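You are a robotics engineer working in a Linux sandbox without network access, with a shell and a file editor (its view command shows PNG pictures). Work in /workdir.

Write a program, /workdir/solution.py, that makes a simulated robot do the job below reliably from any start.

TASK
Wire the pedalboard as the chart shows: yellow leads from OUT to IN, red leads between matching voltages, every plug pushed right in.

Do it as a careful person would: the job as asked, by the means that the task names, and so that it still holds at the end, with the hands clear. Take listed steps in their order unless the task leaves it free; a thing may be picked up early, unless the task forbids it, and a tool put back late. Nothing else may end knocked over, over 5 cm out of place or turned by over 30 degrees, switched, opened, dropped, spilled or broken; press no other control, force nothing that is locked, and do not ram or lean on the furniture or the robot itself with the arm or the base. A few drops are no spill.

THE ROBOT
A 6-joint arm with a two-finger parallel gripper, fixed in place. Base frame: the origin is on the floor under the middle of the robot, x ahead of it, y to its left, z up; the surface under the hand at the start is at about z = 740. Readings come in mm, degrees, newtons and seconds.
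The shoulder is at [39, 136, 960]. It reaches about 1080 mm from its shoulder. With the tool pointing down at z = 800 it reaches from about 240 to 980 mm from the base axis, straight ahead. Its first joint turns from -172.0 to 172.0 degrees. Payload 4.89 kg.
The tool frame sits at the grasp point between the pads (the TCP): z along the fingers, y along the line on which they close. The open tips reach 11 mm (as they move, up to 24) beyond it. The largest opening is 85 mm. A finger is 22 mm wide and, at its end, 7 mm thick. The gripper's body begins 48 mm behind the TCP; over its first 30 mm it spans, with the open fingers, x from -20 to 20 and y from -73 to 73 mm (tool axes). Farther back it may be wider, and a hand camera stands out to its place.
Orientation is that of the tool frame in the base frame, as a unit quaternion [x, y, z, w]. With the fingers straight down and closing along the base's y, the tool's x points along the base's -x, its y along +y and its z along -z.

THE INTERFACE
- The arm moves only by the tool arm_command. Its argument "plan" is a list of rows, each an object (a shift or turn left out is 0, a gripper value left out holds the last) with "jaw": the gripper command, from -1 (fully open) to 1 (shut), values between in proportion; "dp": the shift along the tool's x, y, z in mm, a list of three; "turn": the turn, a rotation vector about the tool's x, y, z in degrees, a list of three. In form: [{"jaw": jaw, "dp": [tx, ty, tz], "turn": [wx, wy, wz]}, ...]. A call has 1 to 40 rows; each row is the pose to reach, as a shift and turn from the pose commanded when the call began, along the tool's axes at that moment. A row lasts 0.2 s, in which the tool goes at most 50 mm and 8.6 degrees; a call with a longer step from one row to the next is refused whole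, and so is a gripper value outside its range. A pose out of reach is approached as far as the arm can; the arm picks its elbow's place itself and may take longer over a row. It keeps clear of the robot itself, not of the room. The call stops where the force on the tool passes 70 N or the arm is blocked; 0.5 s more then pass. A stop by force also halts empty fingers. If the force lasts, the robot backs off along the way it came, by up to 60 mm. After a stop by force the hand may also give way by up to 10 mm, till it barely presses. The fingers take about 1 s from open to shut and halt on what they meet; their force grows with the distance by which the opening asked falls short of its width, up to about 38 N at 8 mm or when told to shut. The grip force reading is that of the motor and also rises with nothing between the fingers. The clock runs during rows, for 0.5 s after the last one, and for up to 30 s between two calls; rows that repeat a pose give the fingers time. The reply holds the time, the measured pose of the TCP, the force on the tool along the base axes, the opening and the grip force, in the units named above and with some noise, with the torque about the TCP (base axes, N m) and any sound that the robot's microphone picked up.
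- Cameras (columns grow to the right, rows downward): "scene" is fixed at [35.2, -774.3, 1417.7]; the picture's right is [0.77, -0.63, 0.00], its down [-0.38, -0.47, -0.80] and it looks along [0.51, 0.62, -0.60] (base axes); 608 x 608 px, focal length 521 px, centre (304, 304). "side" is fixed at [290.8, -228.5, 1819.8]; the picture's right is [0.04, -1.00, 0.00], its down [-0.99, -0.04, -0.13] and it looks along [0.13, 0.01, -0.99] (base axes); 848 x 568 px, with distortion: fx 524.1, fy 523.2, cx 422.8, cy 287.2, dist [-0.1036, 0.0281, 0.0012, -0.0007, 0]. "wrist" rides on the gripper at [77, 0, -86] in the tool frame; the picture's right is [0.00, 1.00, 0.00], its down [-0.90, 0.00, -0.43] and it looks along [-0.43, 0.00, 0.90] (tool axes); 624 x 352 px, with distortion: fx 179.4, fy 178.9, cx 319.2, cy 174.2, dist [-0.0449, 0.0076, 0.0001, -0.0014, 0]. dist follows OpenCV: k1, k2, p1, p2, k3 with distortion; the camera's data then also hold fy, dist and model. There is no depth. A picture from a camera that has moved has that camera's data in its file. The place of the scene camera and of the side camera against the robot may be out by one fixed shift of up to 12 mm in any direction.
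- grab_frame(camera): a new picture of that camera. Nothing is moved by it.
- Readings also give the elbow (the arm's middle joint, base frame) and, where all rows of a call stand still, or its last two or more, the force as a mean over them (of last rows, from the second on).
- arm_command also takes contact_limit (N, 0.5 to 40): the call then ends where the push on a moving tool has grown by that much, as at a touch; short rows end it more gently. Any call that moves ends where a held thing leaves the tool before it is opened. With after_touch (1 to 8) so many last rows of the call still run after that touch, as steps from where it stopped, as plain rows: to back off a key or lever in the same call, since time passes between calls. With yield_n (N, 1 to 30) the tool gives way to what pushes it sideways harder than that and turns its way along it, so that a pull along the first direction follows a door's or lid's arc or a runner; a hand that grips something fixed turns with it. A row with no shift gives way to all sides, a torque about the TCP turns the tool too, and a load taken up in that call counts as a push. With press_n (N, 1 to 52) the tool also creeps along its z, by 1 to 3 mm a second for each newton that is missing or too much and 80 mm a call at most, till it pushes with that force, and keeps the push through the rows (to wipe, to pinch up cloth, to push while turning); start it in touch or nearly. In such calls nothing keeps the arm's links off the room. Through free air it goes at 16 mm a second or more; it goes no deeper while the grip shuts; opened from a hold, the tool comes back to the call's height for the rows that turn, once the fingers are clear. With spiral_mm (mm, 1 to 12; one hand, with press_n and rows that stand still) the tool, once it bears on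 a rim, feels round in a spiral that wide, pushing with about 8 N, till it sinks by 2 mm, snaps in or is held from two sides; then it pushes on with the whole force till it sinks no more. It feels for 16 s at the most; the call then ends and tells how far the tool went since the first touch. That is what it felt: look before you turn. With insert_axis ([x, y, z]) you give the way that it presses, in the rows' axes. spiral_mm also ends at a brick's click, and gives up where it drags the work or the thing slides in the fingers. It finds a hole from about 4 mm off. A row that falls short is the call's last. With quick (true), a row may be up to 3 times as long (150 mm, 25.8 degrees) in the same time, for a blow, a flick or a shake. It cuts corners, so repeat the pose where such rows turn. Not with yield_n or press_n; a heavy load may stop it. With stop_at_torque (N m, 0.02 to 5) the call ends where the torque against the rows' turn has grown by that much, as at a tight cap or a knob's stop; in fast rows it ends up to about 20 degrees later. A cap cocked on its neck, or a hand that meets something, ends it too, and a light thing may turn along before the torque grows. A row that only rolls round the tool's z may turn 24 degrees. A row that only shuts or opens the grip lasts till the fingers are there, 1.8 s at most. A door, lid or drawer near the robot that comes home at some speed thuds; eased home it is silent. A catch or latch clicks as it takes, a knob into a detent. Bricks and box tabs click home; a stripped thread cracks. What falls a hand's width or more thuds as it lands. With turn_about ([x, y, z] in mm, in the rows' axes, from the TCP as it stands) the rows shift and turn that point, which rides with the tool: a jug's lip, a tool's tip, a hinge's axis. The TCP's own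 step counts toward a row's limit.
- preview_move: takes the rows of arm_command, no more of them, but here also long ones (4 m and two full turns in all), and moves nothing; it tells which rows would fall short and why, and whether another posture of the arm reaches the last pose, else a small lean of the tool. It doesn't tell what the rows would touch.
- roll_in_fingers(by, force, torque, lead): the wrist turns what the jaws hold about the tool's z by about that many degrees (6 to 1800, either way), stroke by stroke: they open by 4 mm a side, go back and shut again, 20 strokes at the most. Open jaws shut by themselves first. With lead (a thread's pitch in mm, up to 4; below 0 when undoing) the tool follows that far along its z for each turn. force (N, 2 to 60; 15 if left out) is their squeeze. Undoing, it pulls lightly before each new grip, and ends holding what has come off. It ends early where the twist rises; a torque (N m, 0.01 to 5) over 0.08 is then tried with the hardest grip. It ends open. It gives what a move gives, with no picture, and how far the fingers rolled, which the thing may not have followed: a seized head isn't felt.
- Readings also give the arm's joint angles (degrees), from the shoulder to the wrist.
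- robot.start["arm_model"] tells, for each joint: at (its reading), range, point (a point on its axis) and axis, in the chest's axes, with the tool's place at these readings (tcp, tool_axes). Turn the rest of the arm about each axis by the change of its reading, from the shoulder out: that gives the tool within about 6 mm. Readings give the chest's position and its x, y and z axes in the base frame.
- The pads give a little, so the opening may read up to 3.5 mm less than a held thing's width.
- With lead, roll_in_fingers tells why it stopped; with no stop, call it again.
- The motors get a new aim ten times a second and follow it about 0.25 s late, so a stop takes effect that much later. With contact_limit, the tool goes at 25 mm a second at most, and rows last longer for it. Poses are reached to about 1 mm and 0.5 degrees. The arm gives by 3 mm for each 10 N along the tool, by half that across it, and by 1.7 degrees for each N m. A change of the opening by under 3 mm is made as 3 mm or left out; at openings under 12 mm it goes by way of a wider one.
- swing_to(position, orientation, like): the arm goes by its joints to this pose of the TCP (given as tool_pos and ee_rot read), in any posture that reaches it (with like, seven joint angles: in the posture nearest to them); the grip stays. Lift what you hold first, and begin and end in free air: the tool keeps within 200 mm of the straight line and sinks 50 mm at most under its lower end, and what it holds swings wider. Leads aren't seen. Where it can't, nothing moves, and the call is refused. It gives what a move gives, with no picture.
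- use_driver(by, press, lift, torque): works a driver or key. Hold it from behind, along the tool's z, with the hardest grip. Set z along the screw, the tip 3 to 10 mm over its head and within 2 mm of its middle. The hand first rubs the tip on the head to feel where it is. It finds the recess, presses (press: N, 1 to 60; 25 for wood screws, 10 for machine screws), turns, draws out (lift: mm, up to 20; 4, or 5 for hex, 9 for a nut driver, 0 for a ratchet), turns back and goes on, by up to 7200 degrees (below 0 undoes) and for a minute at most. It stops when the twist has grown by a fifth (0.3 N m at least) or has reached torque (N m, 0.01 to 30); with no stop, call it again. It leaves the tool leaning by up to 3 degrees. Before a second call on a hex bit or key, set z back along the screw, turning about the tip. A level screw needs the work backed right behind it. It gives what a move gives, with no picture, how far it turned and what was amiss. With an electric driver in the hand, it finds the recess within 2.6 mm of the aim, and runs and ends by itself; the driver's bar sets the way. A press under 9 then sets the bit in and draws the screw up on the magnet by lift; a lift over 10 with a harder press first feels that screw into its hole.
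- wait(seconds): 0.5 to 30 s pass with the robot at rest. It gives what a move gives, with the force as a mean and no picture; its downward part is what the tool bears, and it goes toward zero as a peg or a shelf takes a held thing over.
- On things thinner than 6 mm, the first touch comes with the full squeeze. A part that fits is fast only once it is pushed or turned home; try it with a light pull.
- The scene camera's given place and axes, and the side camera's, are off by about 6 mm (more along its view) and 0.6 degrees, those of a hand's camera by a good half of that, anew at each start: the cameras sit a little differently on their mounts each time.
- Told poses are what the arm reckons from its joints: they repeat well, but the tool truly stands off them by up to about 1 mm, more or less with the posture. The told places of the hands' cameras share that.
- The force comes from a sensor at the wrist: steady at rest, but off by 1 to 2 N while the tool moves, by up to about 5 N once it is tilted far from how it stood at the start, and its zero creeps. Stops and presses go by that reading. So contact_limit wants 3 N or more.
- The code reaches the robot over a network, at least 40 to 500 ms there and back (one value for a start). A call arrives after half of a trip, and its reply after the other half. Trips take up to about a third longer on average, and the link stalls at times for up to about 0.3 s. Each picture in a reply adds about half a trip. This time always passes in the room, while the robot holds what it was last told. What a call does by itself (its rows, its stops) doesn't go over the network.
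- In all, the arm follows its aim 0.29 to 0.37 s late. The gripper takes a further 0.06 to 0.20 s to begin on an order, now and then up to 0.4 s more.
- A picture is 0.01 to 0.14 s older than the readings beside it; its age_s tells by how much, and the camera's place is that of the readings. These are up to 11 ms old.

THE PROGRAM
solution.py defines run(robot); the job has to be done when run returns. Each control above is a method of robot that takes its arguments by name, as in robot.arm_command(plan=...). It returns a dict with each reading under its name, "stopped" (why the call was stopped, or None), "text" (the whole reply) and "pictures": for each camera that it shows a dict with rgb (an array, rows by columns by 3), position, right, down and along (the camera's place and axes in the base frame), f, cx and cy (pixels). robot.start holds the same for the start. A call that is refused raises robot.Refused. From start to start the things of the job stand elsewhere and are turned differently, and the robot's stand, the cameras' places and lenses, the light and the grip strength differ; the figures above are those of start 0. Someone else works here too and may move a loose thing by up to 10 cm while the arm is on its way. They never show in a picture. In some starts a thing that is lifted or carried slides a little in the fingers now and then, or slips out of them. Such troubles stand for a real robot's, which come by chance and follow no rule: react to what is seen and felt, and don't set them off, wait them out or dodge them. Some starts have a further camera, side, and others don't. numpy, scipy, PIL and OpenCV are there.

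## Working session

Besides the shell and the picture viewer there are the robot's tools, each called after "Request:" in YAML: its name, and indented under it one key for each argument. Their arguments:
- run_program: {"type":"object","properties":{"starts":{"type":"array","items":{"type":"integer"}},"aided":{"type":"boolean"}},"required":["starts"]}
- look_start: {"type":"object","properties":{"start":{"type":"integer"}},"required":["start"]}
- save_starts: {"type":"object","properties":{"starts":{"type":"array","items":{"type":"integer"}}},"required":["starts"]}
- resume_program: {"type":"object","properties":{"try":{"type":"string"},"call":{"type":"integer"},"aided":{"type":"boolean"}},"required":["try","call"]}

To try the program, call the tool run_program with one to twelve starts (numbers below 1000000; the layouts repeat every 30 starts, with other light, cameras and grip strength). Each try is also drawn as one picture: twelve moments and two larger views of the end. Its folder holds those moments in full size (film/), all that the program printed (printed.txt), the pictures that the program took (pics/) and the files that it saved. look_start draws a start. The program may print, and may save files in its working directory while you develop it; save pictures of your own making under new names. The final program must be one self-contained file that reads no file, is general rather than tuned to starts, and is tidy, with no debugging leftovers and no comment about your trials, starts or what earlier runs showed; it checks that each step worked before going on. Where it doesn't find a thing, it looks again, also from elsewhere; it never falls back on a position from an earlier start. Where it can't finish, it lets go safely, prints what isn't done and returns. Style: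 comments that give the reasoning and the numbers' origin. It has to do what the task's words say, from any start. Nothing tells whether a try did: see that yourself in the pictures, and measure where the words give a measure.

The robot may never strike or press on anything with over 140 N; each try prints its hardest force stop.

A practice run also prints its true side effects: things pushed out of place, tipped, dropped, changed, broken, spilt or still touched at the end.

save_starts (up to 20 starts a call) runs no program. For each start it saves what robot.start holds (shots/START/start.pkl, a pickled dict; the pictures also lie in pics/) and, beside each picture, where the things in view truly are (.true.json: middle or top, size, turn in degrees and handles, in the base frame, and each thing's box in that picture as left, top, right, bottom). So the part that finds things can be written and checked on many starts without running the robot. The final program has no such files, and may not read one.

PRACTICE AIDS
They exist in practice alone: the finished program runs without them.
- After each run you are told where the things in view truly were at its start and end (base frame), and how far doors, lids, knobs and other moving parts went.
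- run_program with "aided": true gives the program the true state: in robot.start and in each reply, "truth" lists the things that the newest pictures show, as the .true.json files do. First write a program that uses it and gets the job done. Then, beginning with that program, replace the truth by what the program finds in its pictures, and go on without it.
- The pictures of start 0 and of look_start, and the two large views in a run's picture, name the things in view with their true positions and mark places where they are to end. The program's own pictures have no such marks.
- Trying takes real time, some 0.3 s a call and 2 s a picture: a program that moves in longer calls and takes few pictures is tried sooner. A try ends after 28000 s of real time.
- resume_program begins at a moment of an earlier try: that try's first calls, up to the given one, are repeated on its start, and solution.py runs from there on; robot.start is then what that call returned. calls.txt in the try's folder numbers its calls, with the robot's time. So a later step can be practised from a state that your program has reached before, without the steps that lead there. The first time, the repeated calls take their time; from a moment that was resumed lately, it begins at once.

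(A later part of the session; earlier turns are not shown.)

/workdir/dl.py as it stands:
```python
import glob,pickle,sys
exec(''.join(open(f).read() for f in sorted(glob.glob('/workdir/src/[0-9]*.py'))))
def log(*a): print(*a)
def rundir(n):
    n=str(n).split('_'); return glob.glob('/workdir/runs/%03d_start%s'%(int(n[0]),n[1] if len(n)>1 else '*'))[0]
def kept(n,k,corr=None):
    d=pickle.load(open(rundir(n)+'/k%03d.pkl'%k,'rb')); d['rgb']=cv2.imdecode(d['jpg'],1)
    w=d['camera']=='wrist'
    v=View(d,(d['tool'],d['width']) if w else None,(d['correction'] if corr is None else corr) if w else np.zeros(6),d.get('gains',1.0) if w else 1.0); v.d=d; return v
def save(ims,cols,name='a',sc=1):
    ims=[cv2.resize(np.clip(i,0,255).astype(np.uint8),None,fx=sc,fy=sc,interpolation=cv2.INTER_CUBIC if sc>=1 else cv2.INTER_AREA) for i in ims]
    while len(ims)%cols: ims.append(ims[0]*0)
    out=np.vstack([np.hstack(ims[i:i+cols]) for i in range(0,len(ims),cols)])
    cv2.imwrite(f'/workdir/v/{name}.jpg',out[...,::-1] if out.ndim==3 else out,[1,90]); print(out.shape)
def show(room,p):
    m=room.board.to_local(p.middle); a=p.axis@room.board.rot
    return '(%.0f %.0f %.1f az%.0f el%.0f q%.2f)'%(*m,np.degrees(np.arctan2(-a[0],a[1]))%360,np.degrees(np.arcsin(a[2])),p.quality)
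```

```bash
cd /workdir; cat src/35_plan.py src/40_arm.py src/dev.py
```

```text
# ---------------------------------------------------------------------------------------------
# Planning: routes, viewpoints, grasps, and where to lay things.
# ---------------------------------------------------------------------------------------------
GRASP_ANGLES = (36.0, 42.0, 48.0, 55.0)     # steeper suits the table, flatter suits the sockets
FETCH_ANGLES = (55.0, 72.0, 90.0)           # from either end, for a plug that is only to be moved
APPROACH = 45.0                             # the last, straight part of the way to a plug

Grasp = namedtuple('Grasp', 'score pose approach direct')
Load = namedtuple('Load', 'plug anchor hang', defaults=(None, 0.0))


def work_opening(kind):
    """6 mm to spare on each side of a barrel."""
    return 2 * kind.radius + 12.0


def route_slack(room, positions, rots, opening, load, skip):
    """How much room there is at each pose of a route, for the arm and for what it carries.

    The table counts as higher by the leads on it, and cords count less than hard things.
    """
    free = room.clearance(positions, rots, opening, skip=skip)
    slack = [free.pads + 2, free.rest - 2, np.maximum(free.table - 12, np.minimum(free.table, 2)),
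             np.maximum(free.cords, 0.3 * free.cords) + 6]
    if load:
        tip, tail = positions + rots @ load.plug.tip, positions + rots @ load.plug.tail
        slack += [room.distance(tip, skip=skip), tip[:, 2] - room.table, room.cord_distance(tip, skip) + 6]
        if load.anchor is not None:
            slack.append(load.plug.kind.cord - 10 - np.linalg.norm(tail - load.anchor, axis=1))
        if load.hang:
            below = positions[:, None] - np.linspace(0.5, 1.0, 4)[:, None] * load.hang * UP
            gaps = np.minimum(room.distance(below), room.cord_distance(below))
            slack.append(np.maximum(np.minimum(gaps, below[..., 2] - room.table).min(1) - 8, 0))
    return np.min(slack, 0)


def route_cost(room, corners, opening, load=None, skip=()):
    """Infinite if the route through these poses is tighter on the way than at its ends."""
    slack = route_slack(room, *interpolate([corners[0], *corners], 15.0, 4.0), opening, load, skip)
    if slack[3:].min(initial=9.0) < np.clip(min(slack[0], slack[-1]), -8.0, 2.0) - 2.0:
        return np.inf
    # The arm cuts corners at speed, so 20 mm of room is worth a detour.
    return len(slack) + 2 * len(corners) + 0.03 * np.sum(np.maximum(20 - slack, 0) ** 2)


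def cheapest(room, routes, opening, load=None, skip=()):
    """The best of some routes, without its first pose; None if none of them is free."""
    costs = [route_cost(room, corners, opening, load, skip) for corners in routes]
    return routes[np.argmin(costs)][1:] if np.isfinite(min(costs)) else None


def turning_along(points, first, last, rest=None, share=0.0):
    """Poses along a chain of points, the hand's angles going from first to last. If rest is given
    (azimuths at both ends, pitch), they pass through that, which takes this share of the way."""
    lengths = np.cumsum([0.0, *np.linalg.norm(np.diff(points, axis=0), axis=1) + 1e-3])
    knots, angles = [0.0, 1.0], [first, last]
    if rest:
        knots, angles = [0.0, share, 1 - share, 1.0], [first, (rest[0], rest[2], 0), (rest[1], rest[2], 0), last]
    stops = np.union1d(lengths / lengths[-1], knots)
    positions = np.stack([np.interp(stops, lengths / lengths[-1], column) for column in np.transpose(points)], 1)
    return list(zip(positions, hand_rotation(*(np.interp(stops, knots, column) for column in np.transpose(angles)))))


def plan_route(room, start, goal, opening, load=None, skip=(), via=()):
    """The corners of the cheapest of some up-across-down routes, or None if none of them is free.

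    Near the robot the arm reaches best with the fingers straight down, and far from it with the
    hand leaning toward it, so some routes pass through these postures.
    """
    first, last = hand_angles(*start), hand_angles(*goal)
    heights = [(z, z) for z in room.board.origin[2] + np.array([-99, 50, 110, 170, 230, 300])]
    heights += [(start[0][2] + a, goal[0][2] + b) for a, b in ((40, 40), (100, 0), (0, 100), (40, 150))]
    heights = {(max(low, start[0][2]), max(high, goal[0][2])) for low, high in heights}
    turns = [(None, 0.0), *itertools.product([(first[0], last[0], 0.0), (180.0, 180.0, -35.0)], (0.01, 0.35))]
    routes = []
    for (low, high), turn in itertools.product(sorted(heights), turns):
        corners = turning_along([(*start[0][:2], low), *via, (*goal[0][:2], high)], first, last, *turn)
        routes.append([start, *corners[int(low == start[0][2]):len(corners) - int(high == goal[0][2])], goal])
    return cheapest(room, routes, opening, load, skip)


def plan_carry(room, start, goal, load):
    """The route for a power lead's second plug: up over the first, round, and down from behind.

    A slack cord beside a leaning hand catches on the fingers' knuckles. So the hand stays upright,
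    with the cord hanging below it, until the cord's other end is at its back.
    """
    first, last = hand_angles(*start), hand_angles(*goal)
    u, v, _ = room.board.to_local([load.anchor, goal[0]]).T
    routes = []
    for height, pitch in itertools.product((255.0, 220.0, 185.0), (10.0, 0.0, -12.0)):
        apex = room.board.to_base([u[0], v[0], height])
        behind = room.board.to_base([u.mean(), v.max() + 20, 175.0])
        routes.append([start, (apex, hand_rotation(first[0], pitch)), (apex, hand_rotation(last[0], pitch)),
                       (behind, hand_rotation(last[0], min(pitch, last[1] / 2))), shifted(goal, 100 * UP), goal])
    return next((corners[1:] for corners in routes if np.isfinite(route_cost(room, corners, 12.0, load))), None)


def plan_view(room, target, distance, opening, now, wish):
    """The free pose with a clear sight of the target that scores most, by wish(sights) less the
    hand's turn to get there; None if there is none."""
    angles = grid(np.arange(0, 360, 15), np.arange(-45, 46, 15))
    poses = viewpoint(target, distance, *angles.T)
    sights = unit(target - poses[0] - poses[1] @ CAMERA)
    slack = route_slack(room, *poses, opening, None, ())
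    line = target - sights[:, None] * np.linspace(18, distance, 16)[:, None]
    turns = np.abs(hand_angles(*poses) - hand_angles(*now)).sum(1)
    score = (wish(sights) - turns / 600 - 0.03 * np.maximum(25 - slack, 0)
             - 0.15 * np.maximum(8 - room.distance(line).min(1), 0))
    best = np.argmax(np.where(slack > 8, score, -np.inf))
    return (poses[0][best], poses[1][best]) if slack[best] > 8 else None


def plan_lean(room, held, name, wish, skip=()):
    """A score, and the azimuth near wish to which the hand can lean while it plugs in here."""
    leans = room.board.facing + np.arange(0.0, 360.0, 7.5)
    faces = room.board.socket(name) + np.array([0.0, 20.0, 45.0])[:, None, None] * UP
    positions, rots = upright_pose(held, faces, leans)
    free = room.clearance(positions, np.broadcast_to(rots, (3, *rots.shape)), 2 * held.kind.radius + 8,
                          skip=(name, *skip))
    slack = np.min([free.pads + 4, free.rest, np.maximum(free.cords, 0.3 * free.cords) + 8], (0, 1))
    stretch = np.maximum(heading(leans)[:, 0], 0)       # leaning away from the robot
    score = np.where(slack > 3, np.minimum(slack, 10) - 0.03 * np.abs(wrap(leans - wish)) - 6 * stretch, -99.0)
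    return score.max(), leans[np.argmax(score)]


def plan_grasp(room, plug, loose, views, wish=None, skip=()):
    """The best direct grasp (one to plug in from), else the best of any kind; None if there is none."""
    reversed_plug = Plug(plug.kind, plug.middle, -plug.axis)
    for direct, ends, angles in ((True, [plug], GRASP_ANGLES), (False, [plug, reversed_plug], FETCH_ANGLES)):
        depths = (10.0, plug.kind.radius - 0.7, plug.kind.radius - 2.0)
        grasps = [Grasp(*best_side(room, *choice, loose, views, wish, skip), direct)
                  for choice in itertools.product(ends, angles, depths)]
        best = max(grasps, key=lambda grasp: grasp.score)
        if np.isfinite(best.score):
            return best
    return None


def best_side(room, plug, angle, depth, loose, views, wish, skip):
    """Score, pose and approach of the best way round a plug to take it, the hand near the azimuth wish."""
    kind = plug.kind
    up, aside = axes(plug.axis, UP + 1e-3 * room.board.v).T[:2]
    turns = np.radians([0.0] if plug.middle[2] < room.table + 20 else np.arange(0.0, 360.0, 15.0))
    sides = np.cos(turns)[:, None] * up + np.sin(turns)[:, None] * aside
    positions, rots = grasp_pose(plug, sides, angle, depth)
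    approaches = APPROACH * unit(sides + UP)
    way = positions + np.array([0.0, 0.3, 0.65, 1.0])[:, None, None] * approaches
    free = room.clearance(way, np.broadcast_to(rots, (4, *rots.shape)), work_opening(kind), loose, skip)
    free = Clearance(*np.min(free, 1))
    score = (1.5 * np.minimum(free.pads, 4) + 0.8 * np.minimum(free.rest, 12) + 0.3 * np.minimum(free.cords, 0)
             + 1.2 * min(depth, kind.radius) + 0.3 * depth - 0.15 * angle)
    if wish is not None:
        score -= 0.06 * np.abs(wrap(azimuth_of(rots[..., 0]) - wish))
    # Cords that lie where the pads come down would be pinched along.
    landing = grid((-PAD, -PAD / 2), (-1, 1), (TIP - 6, TIP)) * (1, work_opening(kind) / 2, 1)
    landing = positions[:, None] + landing @ np.swapaxes(rots, 1, 2)
    score -= 8 * (clutter(views, landing) * (landing[..., 2] < room.table + 12)).max(1)
    score = np.where((free.pads > -1.0) & (free.rest > 2) & (free.table > 0) & (rots[:, 2, 2] < -0.25),
                     score, -np.inf)
    index = np.argmax(score)
    return score[index], (positions[index], rots[index]), approaches[index]


def ease_of_taking(room, plug, loose):
    """How well a plug that is to be laid like this can be taken, should it lie a little differently."""
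    grasps = [plan_grasp(room, Plug(plug.kind, plug.middle - 15 * plug.axis, heading(azimuth_of(plug.axis) + turn)),
                         loose, []) for turn in (-15, 0, 15)]
    return np.mean([grasp.score if grasp and grasp.direct else -10.0 for grasp in grasps])


def plan_put_down(room, held, now, loose, views):
    """Poses that lay a whole lead on a bare part of the table, its cord trailing; None if there is none."""
    kind, places = held.kind, []
    trail = kind.cord / 2 + 30
    area = box_points((-trail, -60, -kind.radius), (60, 60, -kind.radius), 6)
    for u, v, turn in grid((-440, -380, -320, -260, 260, 320, 380, 440), np.arange(-180, 181, 45), range(0, 360, 30)):
        plug = Plug(kind, room.board.to_base([u, v, kind.radius - BOARD_HEIGHT]), heading(room.board.facing + turn))
        spot = plug.middle + area @ axes(UP, plug.axis).T
        if room.distance(spot[::7]).min() > 5:
            places.append((150 * bare(views, spot).mean() - np.linalg.norm(plug.middle - now) / 40, plug))
    ways = []
    for score, plug in sorted(places, key=lambda place: -place[0]):
        down = lying_pose(held, plug.middle + 1.5 * UP, azimuth_of(plug.axis))
        way = [shifted(down, kind.hang * UP - 0.6 * trail * plug.axis), shifted(down, 25 * UP - 15 * plug.axis), down]
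        if route_slack(room, *interpolate([way[0], *way], 15.0), work_opening(kind), None, ()).min() > 0:
            ways.append((score + 2 * ease_of_taking(room, plug, loose), way))
        if len(ways) == 30:
            break
    return max(ways, key=lambda way: way[0])[1] if ways else None


def plan_laying(room, name, loose, views):
    """Where a power lead's free end can lie while the other is in this socket, and be picked up.

    Dragged behind the plug that is held, it comes to lie 240 mm away, pointing away.
    """
    socket, best = room.board.socket(name), None
    for away in heading(room.board.facing + np.arange(0.0, 360.0, 7.5)):
        plug = Plug(RED, np.append((socket + 240 * away)[:2], room.table + RED.radius), away)
        spot = plug.middle + box_points((-40, -20, 0), (70, 20, 0), 4) @ axes(UP, away).T
        cord = socket + np.linspace(15, 150, 20)[:, None] * away + 35 * UP
        # Nearer the robot than the pedals, the table may end.
        if (room.board.to_local(spot)[:, 1].min() < -110 or room.distance(spot).min() < 5
                or min(room.distance(cord).min(), room.cord_distance(cord).min()) < 6):
            continue
        score = ease_of_taking(room, plug, loose) - 60 * clutter(views, spot).mean()
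        if best is None or score > best[0]:
            best = score, plug


def plan_drag(room, held, laid, hover):
    """Poses that lower a hanging plug to the table beyond laid, tip it over and drag it there."""
    touch = laid.tip + 25 * laid.axis
    tipped, end = touch + (RED.hang - 40) * UP - 15 * laid.axis, hover[0] + 12 * UP
    points = [touch + (RED.hang + 20) * UP, tipped, 0.3 * tipped + 0.7 * end, end]
    last, ways = hand_angles(*hover), []
    for share, pitch in itertools.product((0.0, 0.5, 1.0), (last[1], 0.0)):
        first = (last[0] + share * (180.0 - last[0]), pitch, 0.0)
        way = [*turning_along(points[:3], first, last), (points[3], hover[1]), hover]
        slack = route_slack(room, *interpolate([way[0], *way], 15.0, 4.0), 12.0, Load(held), ())
        if slack.min() > 1:
            ways.append((share + np.mean(np.maximum(20 - slack, 0)), len(ways), way))
    return min(ways)[2] if ways else None


# ---------------------------------------------------------------------------------------------
# The robot.
# ---------------------------------------------------------------------------------------------
class Setback(Exception):
    """A step didn't work; whoever catches this looks again and makes a new plan."""


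class Arm:
    """Absolute poses on top of the robot's relative rows. pose is the one last commanded."""

    def __init__(self, robot):
        self.robot = robot
        self.reading = robot.start
        self.pose = self.measured
        self.opening = OPEN
        self.snapped = False        # whether a plug was heard to snap home since this was reset
        self.correction, self.gains = np.zeros(6), 1.0      # of the hand camera

    @property
    def measured(self):
        return (np.array(self.reading['tool_pos'], float),
                Rotation.from_quat(self.reading['ee_rot']).as_matrix())

    @property
    def force(self):
        return np.array(self.reading.get('mean force', self.reading['ft_force']), float)

    @property
    def width(self):
        return self.reading['gripper_width']

    def rows(self, positions, rots):
        position, rot = self.pose
        turns = Rotation.from_matrix(rot.T @ rots).as_rotvec(degrees=True)
        return [{'dp': shift.tolist(), 'turn': turn.tolist(), 'jaw': 1.0 - 2.0 * self.opening / OPEN}
                for shift, turn in zip((positions - position) @ rot, turns)]

    def command(self, positions, rots, **options):
        """One call. True if it ran through all of its rows."""
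        self.reading = self.robot.arm_command(plan=self.rows(positions, rots), **options)
        trace(self, len(positions), options)  # DEV
        self.snapped |= any(line.startswith('heard') and 'snap' in line
                            for line in self.reading['text'].splitlines())
        whole = not self.reading['stopped'] and 'out of reach' not in self.reading['text']
        self.pose = (positions[-1], rots[-1]) if whole and 'press_n' not in options else self.measured
        return whole

    def move(self, *poses, step=45.0, turn=8.0, settle=0, **options):
        """Straight legs through the poses. True if the arm got there without a stop."""
        positions, rots = interpolate([self.pose, *poses], step, turn)
        order = np.concatenate([np.arange(len(positions)), np.full(settle, len(positions) - 1)])
        while len(order):
            # A call takes 40 rows, and a row's turn is ambiguous from half a turn on.
            turned = Rotation.from_matrix(self.pose[1].T @ rots[order[:40]]).magnitude() > np.radians(170)
            count = np.argmax(turned) if turned.any() else 40
            if not self.command(positions[order[:count]], rots[order[:count]], **options):
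                return False
            order = order[count:]
        return True

    def shift(self, by, **options):
        return self.move((self.pose[0] + by, self.pose[1]), **options)

    def grip(self, opening):
        self.opening = opening
        self.shift(np.zeros(3), settle=1)

    def look(self, camera='wrist'):
        reply = self.robot.grab_frame(camera=camera)
        picture = reply['pictures'][camera]
        self.truth = reply.get('truth')  # DEV
        keep(self, picture, camera)  # DEV
        return self.view(picture, camera)

    def view(self, picture, camera):
        if camera != 'wrist':
            return View(picture)
        return View(picture, (self.measured, self.width), self.correction, self.gains)


import pickle as _pk, time as _tm
_KEPT=[0]; _T=[_tm.time(),_tm.process_time()]
_LOG=[None]
def log(*a):
    if _LOG[0] is None: _LOG[0]=open('log.txt','a',buffering=1)
    print(*a,file=_LOG[0])
_STD=('time','tool_pos','ee_rot','ft_force','torque','gripper_width','gripper_force','joint angles','elbow','chest position','chest axes',"joints allow a turn about the tool's z of",'mean force')
def trace(arm,n,options):
    L=arm.reading; extra=[l[:150] for l in L['text'].split('\n') if l.split(':')[0] not in _STD]
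    o={k:(np.round(v,2).tolist() if not isinstance(v,bool) else v) for k,v in options.items() if k!='insert_axis'}
    now=[_tm.time(),_tm.process_time()]
    log('   t%.0f (%.1f/%.1f) %dr'%(L['time'],now[0]-_T[0],now[1]-_T[1],n),o or '','p',L['tool_pos'],'F',arm.force.round(1).tolist(),'w',L['gripper_width'],extra or '')
    _T[:]=now
def keep(arm,picture,camera):
    _KEPT[0]+=1
    d={k:v for k,v in picture.items() if k!='rgb'}
    d['jpg']=cv2.imencode('.png',picture['rgb'])[1]
    d.update(camera=camera,correction=arm.correction,gains=arm.gains,tool=arm.measured,width=arm.width,time=arm.reading['time'],truth=getattr(arm,'truth',None))
    _pk.dump(d,open('k%03d.pkl'%_KEPT[0],'wb')); log('   k%03d'%_KEPT[0],camera)

def show(room,p):
    m=room.board.to_local(p.middle); a=p.axis@room.board.rot
    return '(%.0f %.0f %.1f az%.0f el%.0f q%.2f)'%(*m,np.degrees(np.arctan2(-a[0],a[1]))%360,np.degrees(np.arcsin(a[2])),p.quality)

def _true(job,p):
    T=[t for t in (getattr(job.arm,'truth',None) or []) if t['name'].startswith(p.kind.colour) and t['name'].endswith('plug')]
    c=p.middle+p.axis*(10 if p.kind is YELLOW else 0)
    T=[t for t in T if np.linalg.norm(t['centre']-c)<25]
    return (min(T,key=lambda t:np.linalg.norm(t['centre']-c)),c) if T else (None,c)
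def in_hand(job):
    t,c=_true(job,job.held.to_base(job.arm.measured)); r=job.arm.measured[1]
    return '' if t is None else 'true: out %.1f up %.1f tilt %d'%((t['centre']-c)@unit(r[:,0]*(1,1,0)),(t['centre']-c)[2],t['tilt'])
def true_miss(job,p):
    t,c=_true(job,p)
    return '' if t is None else 'err %s at %s tilt %d'%(((c-t['centre'])@job.room.board.rot).round(1),job.room.board.to_local(t['centre']).round(),t['tilt'])
```

```bash
cd /workdir; sed -n 1,330p src/50_job.py
```

```text
# ---------------------------------------------------------------------------------------------
# Looking for things.
# ---------------------------------------------------------------------------------------------
class Lookout:
    """Moves the arm about and finds the board and the plugs."""

    def __init__(self, robot):
        self.arm = Arm(robot)
        self.room = None
        self.held = None        # the plug between the fingers, in the tool frame
        self.loose = []         # the free plugs that were last seen on the table
        self.scans = []         # views of the table, the newest last

    def move(self, *poses, **options):
        whole = self.arm.move(*poses, **options)
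        if self.held and self.arm.width < 2 * self.held.kind.radius - 4:
            self.held = None
            raise Setback('the plug slipped out of the fingers')
        if not whole:
            raise Setback(f'a move ended early ({self.arm.reading["stopped"]})')

    def travel(self, goal, anchor=None, hang=0.0, skip=(), via=(), settle=1):
        load = self.held and Load(self.held, anchor, hang)
        corners = plan_route(self.room, self.arm.pose, goal, max(self.arm.opening, 12.0), load, skip, via)
        if not corners:
            raise Setback('no free route')
        # Each corner is given twice, for the arm to catch up; a hanging plug wants a gentle pace.
        self.move(*[corner for corner in corners[:-1] for _ in range(2)], goal,
                  step=30.0 if self.held else 45.0, settle=settle)

    def look_at(self, target, distance, wish, earlier=()):
        """The view that scores most by wish(sights), at least 25 degrees off the earlier views."""
        def score(sights):
            same = [sights @ unit(target - view.position) > np.cos(np.radians(25)) for view in earlier]
            return wish(sights) - 5.0 * np.sum(same, 0)

        pose = plan_view(self.room, target, distance, self.arm.opening, self.arm.pose, score)
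        if pose is None:
            raise Setback('no viewpoint')
        self.travel(pose)
        return self.arm.look()

    def look_down_at(self, target, distance, earlier=()):
        return self.look_at(target, distance, lambda sights: -3 * sights[:, 2], earlier)

    def look_across(self, plug, earlier):
        """A close view from the side that adds most to an earlier view of the plug."""
        before = unit(plug.middle - earlier.position)
        return self.look_at(plug.middle, 150.0, lambda sights: 1.5 * np.abs(np.cross(sights, plug.axis) @ before),
                            [earlier])

    def locate_board(self):
        """Finds the board and the chart, and calibrates the hand camera on the board's sockets."""
        arm = self.arm
        views = [arm.view(picture, camera) for camera, picture in arm.robot.start['pictures'].items()]
        lookouts = [(np.array([480.0, y, 1100.0]), hand_rotation(180.0, -20.0)) for y in (-100, 150, -350)]
        for lookout in lookouts:
            board, quality = find_board(views)
            if quality > 0.55:
                self.room = Room(board, find_chart(views, board)[0])
                close = []
                # From the front, the right, steeply and the left: u, v, distance, azimuth, pitch.
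                for u, v, distance, azimuth, pitch in ((0, 20, 230, 180, 10), (70, 10, 190, 115, 25),
                                                       (0, 10, 175, 180, -25), (-70, 10, 190, 245, 25)):
                    pose = viewpoint(board.to_base([u, v, 0]), distance, board.facing + azimuth, pitch)
                    with suppress(Setback):
                        self.travel(pose)
                        close.append(arm.look())
                board, correction, sightings, misfit = calibrate(close, board)
                log('CAL', board.origin.round(1), round(board.facing, 1), correction.round(1), sightings, round(misfit, 2))  # DEV
                if sightings >= 20 and misfit < 0.4:
                    self.room.board, arm.correction = board, correction
                    arm.gains = white_balance(close, board)
                    return
            arm.shift(max(1100.0 - arm.pose[0][2], 0.0) * UP)
            arm.move(lookout, settle=1)
            views = [arm.look(), arm.look('scene')]
        raise Setback('the pedalboard was not found')

    def scan_table(self, kind, u, v):
        """Looks down at this part of the table: {each plug that lies there: its views}."""
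        board, height = self.room.board, kind.radius - BOARD_HEIGHT
        view = self.look_down_at(board.to_base([u, v, height]), 240.0)
        self.scans = [*self.scans[-7:], view]
        points = board.to_base(box_points((u - 190, v - 190, height), (u + 190, v + 190, height), 2.5))
        points = points[self.room.distance(points) > 3]
        plugs = [plug for plug in find_plugs([view], kind, points, True) if self.in_plain_sight(view, plug)]
        log('SCAN', kind.colour, round(u), round(v), [show(self.room, p) for p in plugs])  # DEV
        return {plug: [view] for plug in plugs}

    def in_plain_sight(self, view, plug):
        """False for what is seen on the board or the chart, and only seems to lie on the table."""
        line = plug.middle + np.linspace(0.03, 0.9, 40)[:, None] * (view.position - plug.middle)
        return self.room.distance(line).min() > 0

    def scan_board(self, kind, u, v):
        """The same for a part of the board, where a plug may lie or lean any way, so it takes two views."""
        room, views = self.room, []
        for _ in range(2):
            views.append(self.look_down_at(room.board.to_base([u, v, 10]), 190.0, views))
        points = room.board.to_base(box_points((u - 120, v - 120, -58), (u + 120, v + 120, 60), 3.5))
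        points = points[blob_response(views, kind, points) > 0.2]
        plugs = [plug for plug in find_plugs(views, kind, points[room.distance(points) > 3], False, 4)
                 if room.distance(plug.middle[None])[0] > 2]
        log('BOARD', kind.colour, round(u), round(v), [show(room, p) for p in plugs])  # DEV
        return {plug: views for plug in plugs}

    def scan(self, kind, u, v):
        return (self.scan_board if abs(u) < 215 and abs(v) < 110 else self.scan_table)(kind, u, v)

    def find_lead(self, kind, count):
        """The easiest plug of count leads that are not plugged in anywhere, and its views."""
        side = 1 if kind is YELLOW else -1
        places = [(side * 340, -40), (side * 340, 130), (side * 520, 30), (side * 130, 0), (-side * 130, 0), (0, 0),
                  (side * 110, -170), (-side * 110, -170), (side * 150, 200), (-side * 150, 200),
                  (-side * 340, -40), (-side * 340, 130)]
        known = [plug.middle for plug in self.loose if plug.kind is kind]
        if known:
            places.insert(0, tuple(self.room.board.to_local(np.mean(known, 0))[:2]))
        found = {}
        for index, place in enumerate(places):
            with suppress(Setback):
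                found.update({plug: views for plug, views in self.scan(kind, *place).items()
                              if plug.quality > 0.65 and all(apart(plug, other) for other in found)})
            if len(found) >= 2 * count or (found and index):
                self.loose, choices = list(found), {}
                for plug, views in found.items():
                    grasp = plan_grasp(self.room, plug, self.others(plug), views)
                    # The rearmost red ones go first, which clears the table where free ends are laid.
                    rear = 0.03 * self.room.board.to_local(plug.middle)[1] * (kind is RED)
                    if grasp:
                        choices[plug] = grasp.score + 25 * min(plug.quality, 1.0) + rear + 50 * grasp.direct
                if choices:
                    plug = max(choices, key=choices.get)
                    return plug, found[plug]
        raise Setback(f'no free {kind.colour} lead was found')

    def find_free_end(self, first, guess):
        """The other plug of the lead that is in this socket, and its views. guess: where it was left."""
        room, kind = self.room, guess.kind
        anchor = room.plug_in(first, kind).tail
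        u, v = SOCKETS[first]
        around = [(u, 0), (u - 90, 30), (u + 90, 30), (np.copysign(300, u), 0), (u, 190), (u, -170)]
        for place in [room.board.to_local(guess.middle)[:2], *around]:
            found = {}
            with suppress(Setback):
                found = self.scan(kind, *place)

            def doubt(plug):
                # Leads that haven't been used lie where they lay, their two plugs side by side.
                old = any(not apart(plug, other) and plug.axis @ other.axis > 0.9 for other in self.loose)
                paired = any(abs(np.linalg.norm(plug.middle - other.middle) - 42) < 6 and plug.axis @ other.axis > 0.97
                             for other in found)
                return (min(np.linalg.norm(plug.middle - guess.middle), 100) + 20 * (1 - plug.axis @ guess.axis)
                        + 150 * old + 70 * paired + 150 * max(0.8 - plug.quality, 0))

            near = [plug for plug in found if np.linalg.norm(plug.tail - anchor) < kind.cord and doubt(plug) < 150]
            if near:
                plug = min(near, key=doubt)
                self.loose = [other for other in found if other is not plug] or self.loose
                return plug, found[plug]
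        raise Setback(f'the free end of the lead in {first} was not found')

    def others(self, plug):
        return [other for other in self.loose if apart(plug, other)]

    def refit(self, views, plug, reach):
        """The plug as all these views show it; taken to lie flat where it nearly does."""
        found = find_plugs(views, plug.kind, plug.middle + box_points([-reach] * 3, [reach] * 3, 2.0), False, 1)
        fitted = max([fit_free(views, plug), *found], key=lambda p: p.quality)
        if fitted.quality < 0.55 or np.linalg.norm(fitted.middle - plug.middle) > 2 * reach:
            log('LOST', show(self.room, plug), show(self.room, fitted))  # DEV
            raise Setback('the plug is not where it was')
        flat = self.room.table + plug.kind.radius
        log('FIT', len(views), show(self.room, fitted))  # DEV
        if fitted.middle[2] < flat + 1.5 and abs(fitted.axis[2]) < 0.06:
            level = Plug(plug.kind, np.append(fitted.middle[:2], flat), unit(fitted.axis * (1, 1, 0)))
            fitted = fit_lying(views, level)
        return fitted


# ---------------------------------------------------------------------------------------------
# Handling plugs.
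# ---------------------------------------------------------------------------------------------
HOVER = 4.0             # a pin's height over its socket before it goes in
STIFFNESS = 1.8         # N for each mm that the arm is asked past a contact
GRIP_PUSH = 18.0        # N; from about 21 N on a barrel slides through the pads
MOST_PUSH = 55.0        # N; a push fit takes 45 N at most
TUG = 7.0               # N; a cord that pulls this hard has caught, and from 15 N on it drags the board
PROUD = 3.0             # plugs that have snapped home look up to 2.2 mm higher than flush


class Handler(Lookout):
    """Takes plugs, puts them down and plugs them in."""

    def pick(self, plug, views, wish=None, skip=()):
        """Takes a plug that these views show, after measuring it from close by.

        Returns where it was, and whether it is held in a way that it can be plugged in.
        """
        arm, room, kind = self.arm, self.room, plug.kind
        arm.opening = work_opening(kind)
        if len(views) < 2 and plug.middle[2] < room.table + 20:
            views = [*views, self.look_across(plug, views[0])]
            plug = self.refit(views, plug, 8.0)
        grasp = plan_grasp(room, plug, self.others(plug), views, wish, skip)
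        if grasp:
            self.travel(shifted(grasp.pose, grasp.approach), skip=skip)
            views = [*views, arm.look()]
            plug = self.refit(views, plug, 5.0)
            grasp = plan_grasp(room, plug, self.others(plug), views, azimuth_of(grasp.pose[1][:, 0]), skip)
        if not grasp:
            raise Setback('no room to take the plug')
        log('GRASP', round(grasp.score, 1), hand_angles(*grasp.pose).round(), np.degrees(np.arccos(plug.axis @ grasp.pose[1][:, 2])).round(), grasp.direct)  # DEV
        if np.linalg.norm(grasp.pose[0] + grasp.approach - arm.pose[0]) > 10:
            self.travel(shifted(grasp.pose, grasp.approach), skip=skip)
        self.move(shifted(grasp.pose, grasp.approach / 3), grasp.pose, step=20.0, settle=1)
        held = plug.to_tool(arm.measured)
        arm.grip(0.0)
        if abs(arm.width - 2 * kind.radius) > 1.5:
            raise Setback(f'the fingers shut to {arm.width:.0f} mm')
        # The pads have centred the plug and turned it into their plane.
        self.held = Plug(kind, held.middle * (1, 0, 1), unit(held.axis * (1, 0, 1)))
        self.loose = self.others(plug)
        return plug, grasp.direct

    def let_go(self):
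        """Opens the fingers a little, and rises clear of what they held."""
        self.held = None
        self.arm.grip(work_opening(YELLOW))
        self.arm.move(shifted(self.arm.pose, 20 * UP), step=20.0)
        self.arm.move(shifted(self.arm.pose, 10 * UP - 25 * self.arm.pose[1][:, 2]))

    def carry_lead(self, goal, settle):
        """Lifts a whole lead by the plug that is held until it hangs free, then takes it to the goal."""
        room, hang = self.room, self.held.kind.hang
        here = self.arm.pose[0]
        beneath = room.board.origin[2] if room.board_distance(np.append(here[:2], 790.0)) < 20 else room.table
        via = [np.append(here[:2], max(here[2], beneath + hang + 45))]
        sides = np.sign(room.board.to_local([here, goal[0]])[:, 0])
        if self.held.kind is RED and sides[0] != sides[1]:
            # To the far side it goes in front of the sockets, where nothing stands high.
            via += [room.board.to_base([230 * side, -60, hang + 50]) for side in sides]
        self.travel(goal, hang=hang, via=via, settle=settle)

    def put_down(self):
        """Lays the lead that is held where it is easy to take."""
        way = plan_put_down(self.room, self.held, self.arm.pose[0], self.loose, self.scans)
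        if way is None:
            raise Setback('no room to put the lead down')
        self.carry_lead(way[0], 3)
        self.move(*way[1:], step=15.0, settle=2)
        self.loose.append(self.held.to_base(self.arm.measured))
        log('PUT', show(self.room, self.loose[-1]))  # DEV
        self.let_go()

    def check_hold(self):
        """Follows a plug that has slid along in the fingers. Returns the view."""
        view = self.arm.look()
        offset = axial_offset(view, self.held.to_base(self.arm.measured))
        log('HOLD', offset, in_hand(self))  # DEV
        if offset is None:
            raise Setback('the plug sits askew in the fingers')
        self.held = self.held.moved(offset * self.held.axis)
        return view

    def over(self, name, lean, height):
        """The pose with the held plug's pin this high over a socket."""
        return upright_pose(self.held, self.room.board.socket(name) + (self.held.kind.pin + height) * UP, lean)

    def pin_offset(self, name):
        """From a socket's mouth to the tip of the held plug, by the arm's readings."""
        return self.held.to_base(self.arm.measured).tip - self.room.board.socket(name)

    def find_hole(self, name, lean):
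        """Starts the pin in its socket. On the rim it doesn't sink under a second, harder push."""
        arm = self.arm
        self.move(self.over(name, lean, -3.0), step=8.0, settle=1)
        first = self.pin_offset(name)[2]
        self.move(self.over(name, lean, -7.0), step=8.0, settle=1)
        rim = self.pin_offset(name)[2]
        log('PROBE', round(first, 1), round(rim, 1), arm.force.round(1))  # DEV
        if first - rim > 0.6:
            return
        self.move(self.over(name, lean, rim + 1.0))
        arm.shift(np.zeros(3), settle=4, press_n=10, spiral_mm=7, insert_axis=(-UP @ arm.pose[1]).tolist())
        offset = self.pin_offset(name)
        log('SPIRAL', offset.round(1))  # DEV
        if offset[2] > rim - 1.0 and np.linalg.norm(offset[:2]) > 3.0:
            self.move(self.over(name, lean, 3 * HOVER))
            raise Setback(f'the pin did not find {name}')
        self.held = self.held.moved(-(offset * (1, 1, 0)) @ arm.measured[1])

    def plug_in(self, name, lean, started=False):
        """From over a socket, or with the pin started in it: pushes the held plug in and lets go."""
        arm, kind = self.arm, self.held.kind
        arm.snapped, rest = False, arm.force
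        if not started:
            self.find_hole(name, lean)
        height = min(self.pin_offset(name)[2], -7.0)
        while (arm.force - rest)[2] < GRIP_PUSH - 3 and height > -kind.pin - 14:
            # A side load jams the pin, so the hand gives way to it: the arm takes 7 N for a mm.
            self.held = self.held.moved(-((arm.force - rest) * (1, 1, 0) / 7) @ arm.pose[1])
            height -= min((GRIP_PUSH - (arm.force - rest)[2]) / STIFFNESS + 1, 8.0)
            self.move(self.over(name, lean, height), step=8.0, settle=2)
            log('PUSH', self.pin_offset(name).round(1), (arm.force - rest).round(1), arm.snapped)  # DEV
        self.move(arm.measured)
        if not arm.snapped:
            self.check_hold()
            if self.pin_offset(name)[2] > -2.0:
                self.move(self.over(name, lean, 3 * HOVER))
                raise Setback(f'the plug does not enter {name}')
        self.held = None
        arm.grip(2 * kind.radius + 8)
        self.room.seated[name] = kind
        self.confirm(name)

    def confirm(self, name):
        """With the open fingers round a plug that was pushed in: sees that it is right in."""
        arm, kind = self.arm, self.room.seated[name]
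        home, rot = self.room.plug_in(name, kind), arm.pose[1]
        # With the pads beside the boot, the camera sees all of the barrel.
        beside_boot = (home.tail - 2 * UP - rot @ (PAD, 0, TIP), rot)
        for attempt in range(4):
            self.move(beside_boot, step=20.0, turn=5.0, settle=1)
            offset = axial_offset(arm.look(), home, kind.pin + 4)
            log('SEAT', name, offset, arm.snapped)  # DEV
            if offset is None:
                right_in = arm.snapped
            else:
```

```bash
cd /workdir; sed -n 330,600p src/50_job.py; cat t8.py
```

```text
            else:
                right_in = offset > -PROUD and (arm.snapped or attempt > 0)
            if right_in or attempt == 3 or offset is not None and offset < 1 - kind.pin:
                break
            self.press_home(home.moved((4.0 if offset is None else -offset) * UP))
        self.move(shifted(arm.pose, 20 * UP - 25 * rot[:, 2]))
        if not right_in:
            del self.room.seated[name]
            raise Setback(f'the plug is not home in {name}')

    def press_home(self, plug):
        """Shut on the boot, the fingers bear on the barrel's shoulder, and can push with any force.

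        They stand upright for it, as a leaning hand gives sideways and jams the plug; only for a
        patch lead they lean enough to pass its arch.
        """
        arm, opening = self.arm, self.arm.opening
        azimuth = hand_angles(*arm.pose)[0]
        pitch, back, lift = (-20.0, 6.0, 6.0) if plug.kind is YELLOW else (0.0, 0.0, 2.0)
        rot = hand_rotation(azimuth, pitch)
        tips = plug.tail + (lift - plug.kind.boot) * UP + back * heading(azimuth)
        self.move((tips - TIP * rot[:, 2], rot), step=10.0, turn=5.0, settle=2)
        arm.grip(0.0)
        arm.snapped, rest = False, arm.force
        for _ in range(int((plug.kind.pin + 40) / 5)):
            if arm.snapped or (arm.force - rest)[2] > MOST_PUSH - 5 * STIFFNESS:
                break
            self.move(shifted(arm.pose, -5 * UP), settle=2)
        log('PRESS', arm.width, (arm.force - rest).round(1), arm.snapped)  # DEV
        self.move(arm.measured)
        arm.grip(opening)


# ---------------------------------------------------------------------------------------------
# The job.
# ---------------------------------------------------------------------------------------------
class Job(Handler):
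    def __init__(self, robot):
        super().__init__(robot)
        self.free_end = None        # where the other plug of a lead that is half plugged in was left

    def take_lead(self, kind, count):
        """Takes a plug of a free lead, after laying the lead nearer if it is out of easy reach."""
        for _ in range(3):
            if self.pick(*self.find_lead(kind, count))[1]:
                return
            self.put_down()
        raise Setback(f'no {kind.colour} plug can be taken the right way round')

    def lead_along(self, way, name, lean):
        """Takes a lead's second plug along a way to its socket and plugs it in, or else takes it back."""
        try:
            self.move(*way[1:], step=20.0, contact_limit=TUG)
            self.move(way[-1], settle=2)
            self.check_hold()
            self.plug_in(name, lean)
        except Setback:
            if self.held:
                positions, rots = interpolate([shifted(way[0], 3 * UP)] * 2 + way[1:], 20.0)
                here = np.argmin(np.linalg.norm(positions - self.arm.pose[0], axis=1)
                                 + 50 * np.linalg.norm(rots - self.arm.pose[1], axis=(1, 2)))
                self.move(*list(zip(positions, rots))[here::-1], settle=1)
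                self.free_end = self.held.to_base(self.arm.measured)
                self.let_go()
            raise

    # ----------------------------------------------------------------------------- patch leads
    def find_partner(self, view):
        """The other plug of the patch lead that is held upright. It hangs beside it, pin down."""
        held, rot = self.held.to_base(self.arm.measured), self.arm.measured[1]
        places = grid(np.arange(-80, 81, 2.5), np.arange(-70, 16, 2.5))
        places = places[np.abs(places[:, 0]) > 17]
        points = held.middle - 8 * unit(rot[:, 0] * (1, 1, 0)) + places[:, :1] * rot[:, 1] + places[:, 1:] * UP
        points = points[np.argsort(-blob_response([view], YELLOW, points))[:150]]
        tilts = np.radians(np.arange(-40, 41, 8))[:, None]
        middles, tried = np.broadcast_arrays(points[:, None], np.sin(tilts) * rot[:, 1] - np.cos(tilts) * UP)
        scores = plug_quality([view], YELLOW, middles, tried)
        best = np.unravel_index(np.argmax(scores), scores.shape)
        partner = fit_plug([view], Plug(YELLOW, middles[best], tried[best]), np.eye(3), rot[:, 1][None], 0.1)
        if partner.quality < 0.55:
            log('NO PARTNER', show(self.room, partner))  # DEV
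            return None
        partner = fit_hanging(view, partner)
        log('PARTNER', ((partner.tip - held.tip) @ self.room.board.rot).round(), show(self.room, partner), true_miss(self, partner))  # DEV
        return partner

    def see_partner(self):
        partner = self.find_partner(self.check_hold())
        if partner is None:
            raise Setback("the lead's other plug is not in sight")
        return partner

    def stands_in(self, plug, name):
        """Whether a plug stands with its pin started in this socket."""
        mouth = self.room.board.socket(name) - plug.tip
        return plug.axis[2] < -0.96 and mouth @ plug.axis < -2 and np.linalg.norm(np.cross(mouth, plug.axis)) < 4

    def start_patch(self, pair):
        """Lets the hanging plug of a patch lead drop into its socket, then plugs in the one held.

        Set down anywhere else, the stiff cord would push it over, often in between two pedals.
        """
        arm, room, board = self.arm, self.room, self.room.board
        middle = (board.socket(pair[0]) + board.socket(pair[1])) / 2
        front = board.facing + 180.0
        self.carry_lead(upright_pose(self.held, middle + 115 * UP, plan_lean(room, self.held, pair[0], front)[1]), 4)
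        side = np.sign((self.see_partner().middle - self.held.to_base(arm.measured).middle) @ board.u)
        name, other = pair if side > 0 else pair[::-1]
        lean = plan_lean(room, self.held, name, front - 10 * side)[1]
        socket, aim = board.socket(other), board.socket(other) + 25 * UP
        for _ in range(5):
            # Its swing takes two seconds, ten rows, to die away.
            self.move(shifted(self.over(name, lean, 85.0), 12 * side * board.u), step=20.0, settle=10)
            for _ in range(3):
                error = aim - self.see_partner().tip
                if np.linalg.norm(error[:2]) < 1.5:
                    break
                self.move(shifted(arm.pose, error), step=12.0, settle=10)
            self.move(shifted(arm.pose, (error[2] - 45) * UP), step=10.0, settle=3)
            view = arm.look()
            landed = self.find_partner(view)
            hover = self.over(name, lean, HOVER)
            self.move((np.append(hover[0][:2], arm.pose[0][2]), hover[1]), hover, step=8.0, settle=10)
            partner = self.find_partner(self.check_hold())
            if partner and self.stands_in(partner, other):
                break
            if landed:      # its tip was on the pedal, which tells its distance better than its size
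                sight = landed.tip - view.position
                miss = view.position + sight * (socket[2] - view.position[2]) / sight[2] - socket
                log('MISS', (miss @ board.rot).round(1))  # DEV
                aim = aim - miss * min(1.0, 5.0 / np.linalg.norm(miss))
        self.free_end = partner or room.plug_in(other, YELLOW).moved(25 * UP)
        self.plug_in(name, lean)

    def finish_patch(self, pair):
        arm, room, board = self.arm, self.room, self.room.board
        name, first = sorted(pair, key=lambda name: name in room.seated)
        front = board.facing + 180.0
        views = [arm.look()]
        plug = fit_free(views, self.free_end)
        log('STANDS', show(room, plug))  # DEV
        if plug.quality > 0.6 and self.stands_in(self.free_end, name):
            plug = fit_hanging(views[0], plug)
        else:
            plug, views = self.find_free_end(first, self.free_end)
        self.free_end = room.plug_in(name, YELLOW).moved(40 * UP)
        plug, direct = self.pick(plug, views, front, (name,))
        if self.stands_in(plug, name):
            lean = hand_angles(*arm.pose)[0]
            self.move(self.over(name, lean, self.pin_offset(name)[2]), turn=3.0, settle=2)
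            self.plug_in(name, lean, started=True)
            return
        lean = plan_lean(room, self.held, name, front, (name,))[1]
        lifted = shifted(arm.pose, max(board.origin[2] + 2 * HOVER - plug.tip[2], 5.0) * UP)
        corners = plan_route(room, lifted, self.over(name, lean, HOVER), 14.0,
                             Load(self.held, room.plug_in(first, YELLOW).tail), (name,))
        if not direct or not corners:
            raise Setback('no way from the free end to its socket')
        self.lead_along([arm.pose, lifted, *corners], name, lean)

    # ----------------------------------------------------------------------------- power leads
    def start_feed(self, name):
        """Plugs in the held end of a power lead, and on the way lays the other on the table.

        Left to hang, that end would drop between the pedals and the pack, out of the fingers' reach.
        """
        self.free_end = plan_laying(self.room, name, self.loose, self.scans[-2:])
        if self.free_end is None:
            raise Setback('no room to lay a free end')
        log('LAY', show(self.room, self.free_end))  # DEV
        lean = plan_lean(self.room, self.held, name, azimuth_of(-self.free_end.axis))[1]
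        way = plan_drag(self.room, self.held, self.free_end, self.over(name, lean, HOVER))
        if way is None:
            raise Setback('no way to lay the free end')
        self.carry_lead(way[0], 4)
        self.move(*way[1:], step=20.0, settle=2)
        self.check_hold()
        self.plug_in(name, lean)

    def finish_feed(self, first, name):
        arm, room, board = self.arm, self.room, self.room.board
        anchor = room.plug_in(first, RED).tail
        self.free_end, direct = self.pick(*self.find_free_end(first, self.free_end))
        lifted = shifted(arm.pose, 60 * UP + 15 * unit((anchor - self.free_end.tail) * (1, 1, 0)))
        if not direct:
            self.free_end = plan_laying(room, first, self.loose, self.scans[-2:]) or self.free_end
            down = lying_pose(self.held, self.free_end.middle + 2 * UP, azimuth_of(self.free_end.axis))
            self.move(lifted, step=20.0)
            self.travel(shifted(down, 30 * UP), anchor)
            self.move(down, step=15.0, settle=1)
            raise Setback('the free end had to be laid again')
        lean = plan_lean(room, self.held, name, azimuth_of(board.socket(name) - anchor))[1]
        corners = plan_carry(room, lifted, self.over(name, lean, HOVER), Load(self.held, anchor))
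        if not corners:
            raise Setback('no way from the free end to its socket')
        self.lead_along([arm.pose, lifted, *corners], name, lean)

    # ----------------------------------------------------------------------------- the whole
    def wire(self, kind, pair, count):
        """Does what is left to do for one pair of sockets; count leads of the kind are not yet done."""
        self.arm.opening = work_opening(kind)
        if not any(name in self.room.seated for name in pair):
            self.take_lead(kind, count)
            if kind is YELLOW:
                self.start_patch(pair)
            else:
                self.start_feed(pair[0])
        if kind is YELLOW:
            self.finish_patch(pair)
        else:
            self.finish_feed(*pair)

    def recover(self, pair):
        """After a setback: empties the hand and lifts it clear."""
        if self.held and not any(name in self.room.seated for name in pair):
            with suppress(Setback):
                self.put_down()
                return
        self.let_go()

    def wire_all(self):
        for kind, pairs in ((YELLOW, PATCHES), (RED, FEEDS)):
            for index, pair in enumerate(pairs):
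                for _ in range(4):
                    try:
                        self.wire(kind, pair, len(pairs) - index)
                        break
                    except Setback as setback:
                        log('SETBACK', pair, setback)  # DEV
                        print(pair[0], setback)  # DEV
                        self.arm.look()  # DEV
                        self.recover(pair)


def run(robot):
    job = Job(robot)
    job.locate_board()
    job.wire_all()
    job.travel((job.room.board.to_base([0, -120, 260]), hand_rotation(180.0, 0.0)))
    job.arm.look()  # DEV
    print(len(job.room.seated), 'in')
# offline: fetch + carry feasibility
exec(open('dl.py').read())
import time
B=pickle.load(open('boards.pkl','rb')); L=pickle.load(open('leads.pkl','rb'))
class A: pass
for s in range(int(sys.argv[1]),30,2):
    o,f,co,cf=B[s]; o=o.copy(); o[2]=805.5; room=Room(Frame(o,f),Frame(co,cf)); b=room.board; out=[]
    j=Job.__new__(Job); j.room=room; j.arm=A(); j.arm.opening=0; j.move=lambda *a,**k:None
    for pair in L[s]:
        P=[Plug(YELLOW if c=='yellow' else RED,m,a) for c,m,a in pair]
        G=[(plan_grasp(room,p,[q for q in P if q is not p],[]),p) for p in P]; G=[g for g in G if g[0]]
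        if not G: out.append('NOGRASP'); continue
        g,p=max(G,key=lambda g:g[0].score+50*g[0].direct); j.held=p.to_tool(g.pose); j.arm.pose=g.pose
        try:
            if not g.direct:
                t=time.time(); way=plan_put_down(room,j.held,g.pose[0],[],[]); j.carry_lead(way[0],1)
                out.append('F%s%s %.0fs'%(hand_angles(*g.pose)[:2].round(),show(room,j.held.to_base(way[-1])),time.time()-t))
            elif p.kind is YELLOW:
                for pr in PATCHES[::2]: j.carry_lead(upright_pose(j.held,(b.socket(pr[0])+b.socket(pr[1]))/2+115*UP,plan_lean(room,j.held,pr[0],f+180)[1]),1)
        except Setback as e: out.append(str(e))
    for p in PATCHES:
        for n in p: room.seated[n]=YELLOW
    for first,second in FEEDS:
        laid=plan_laying(room,first,[],[]); g=plan_grasp(room,laid,[],[]); room.seated[first]=RED
        held=laid.to_tool(g.pose); anchor=room.plug_in(first,RED).tail
        lean=plan_lean(room,held,second,azimuth_of(b.socket(second)-anchor))[1]
        r=plan_carry(room,shifted(g.pose,60*UP-15*laid.axis),upright_pose(held,b.socket(second)+14*UP,lean),Load(held,anchor))
        out.append('%d/%d/%d'%(b.to_local(r[0][0])[2],hand_angles(*r[0])[1].round(),wrap(lean-azimuth_of(b.socket(second)-anchor))) if r else 'X'); room.seated[second]=RED
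    print(s,' '.join(out),flush=True)
```

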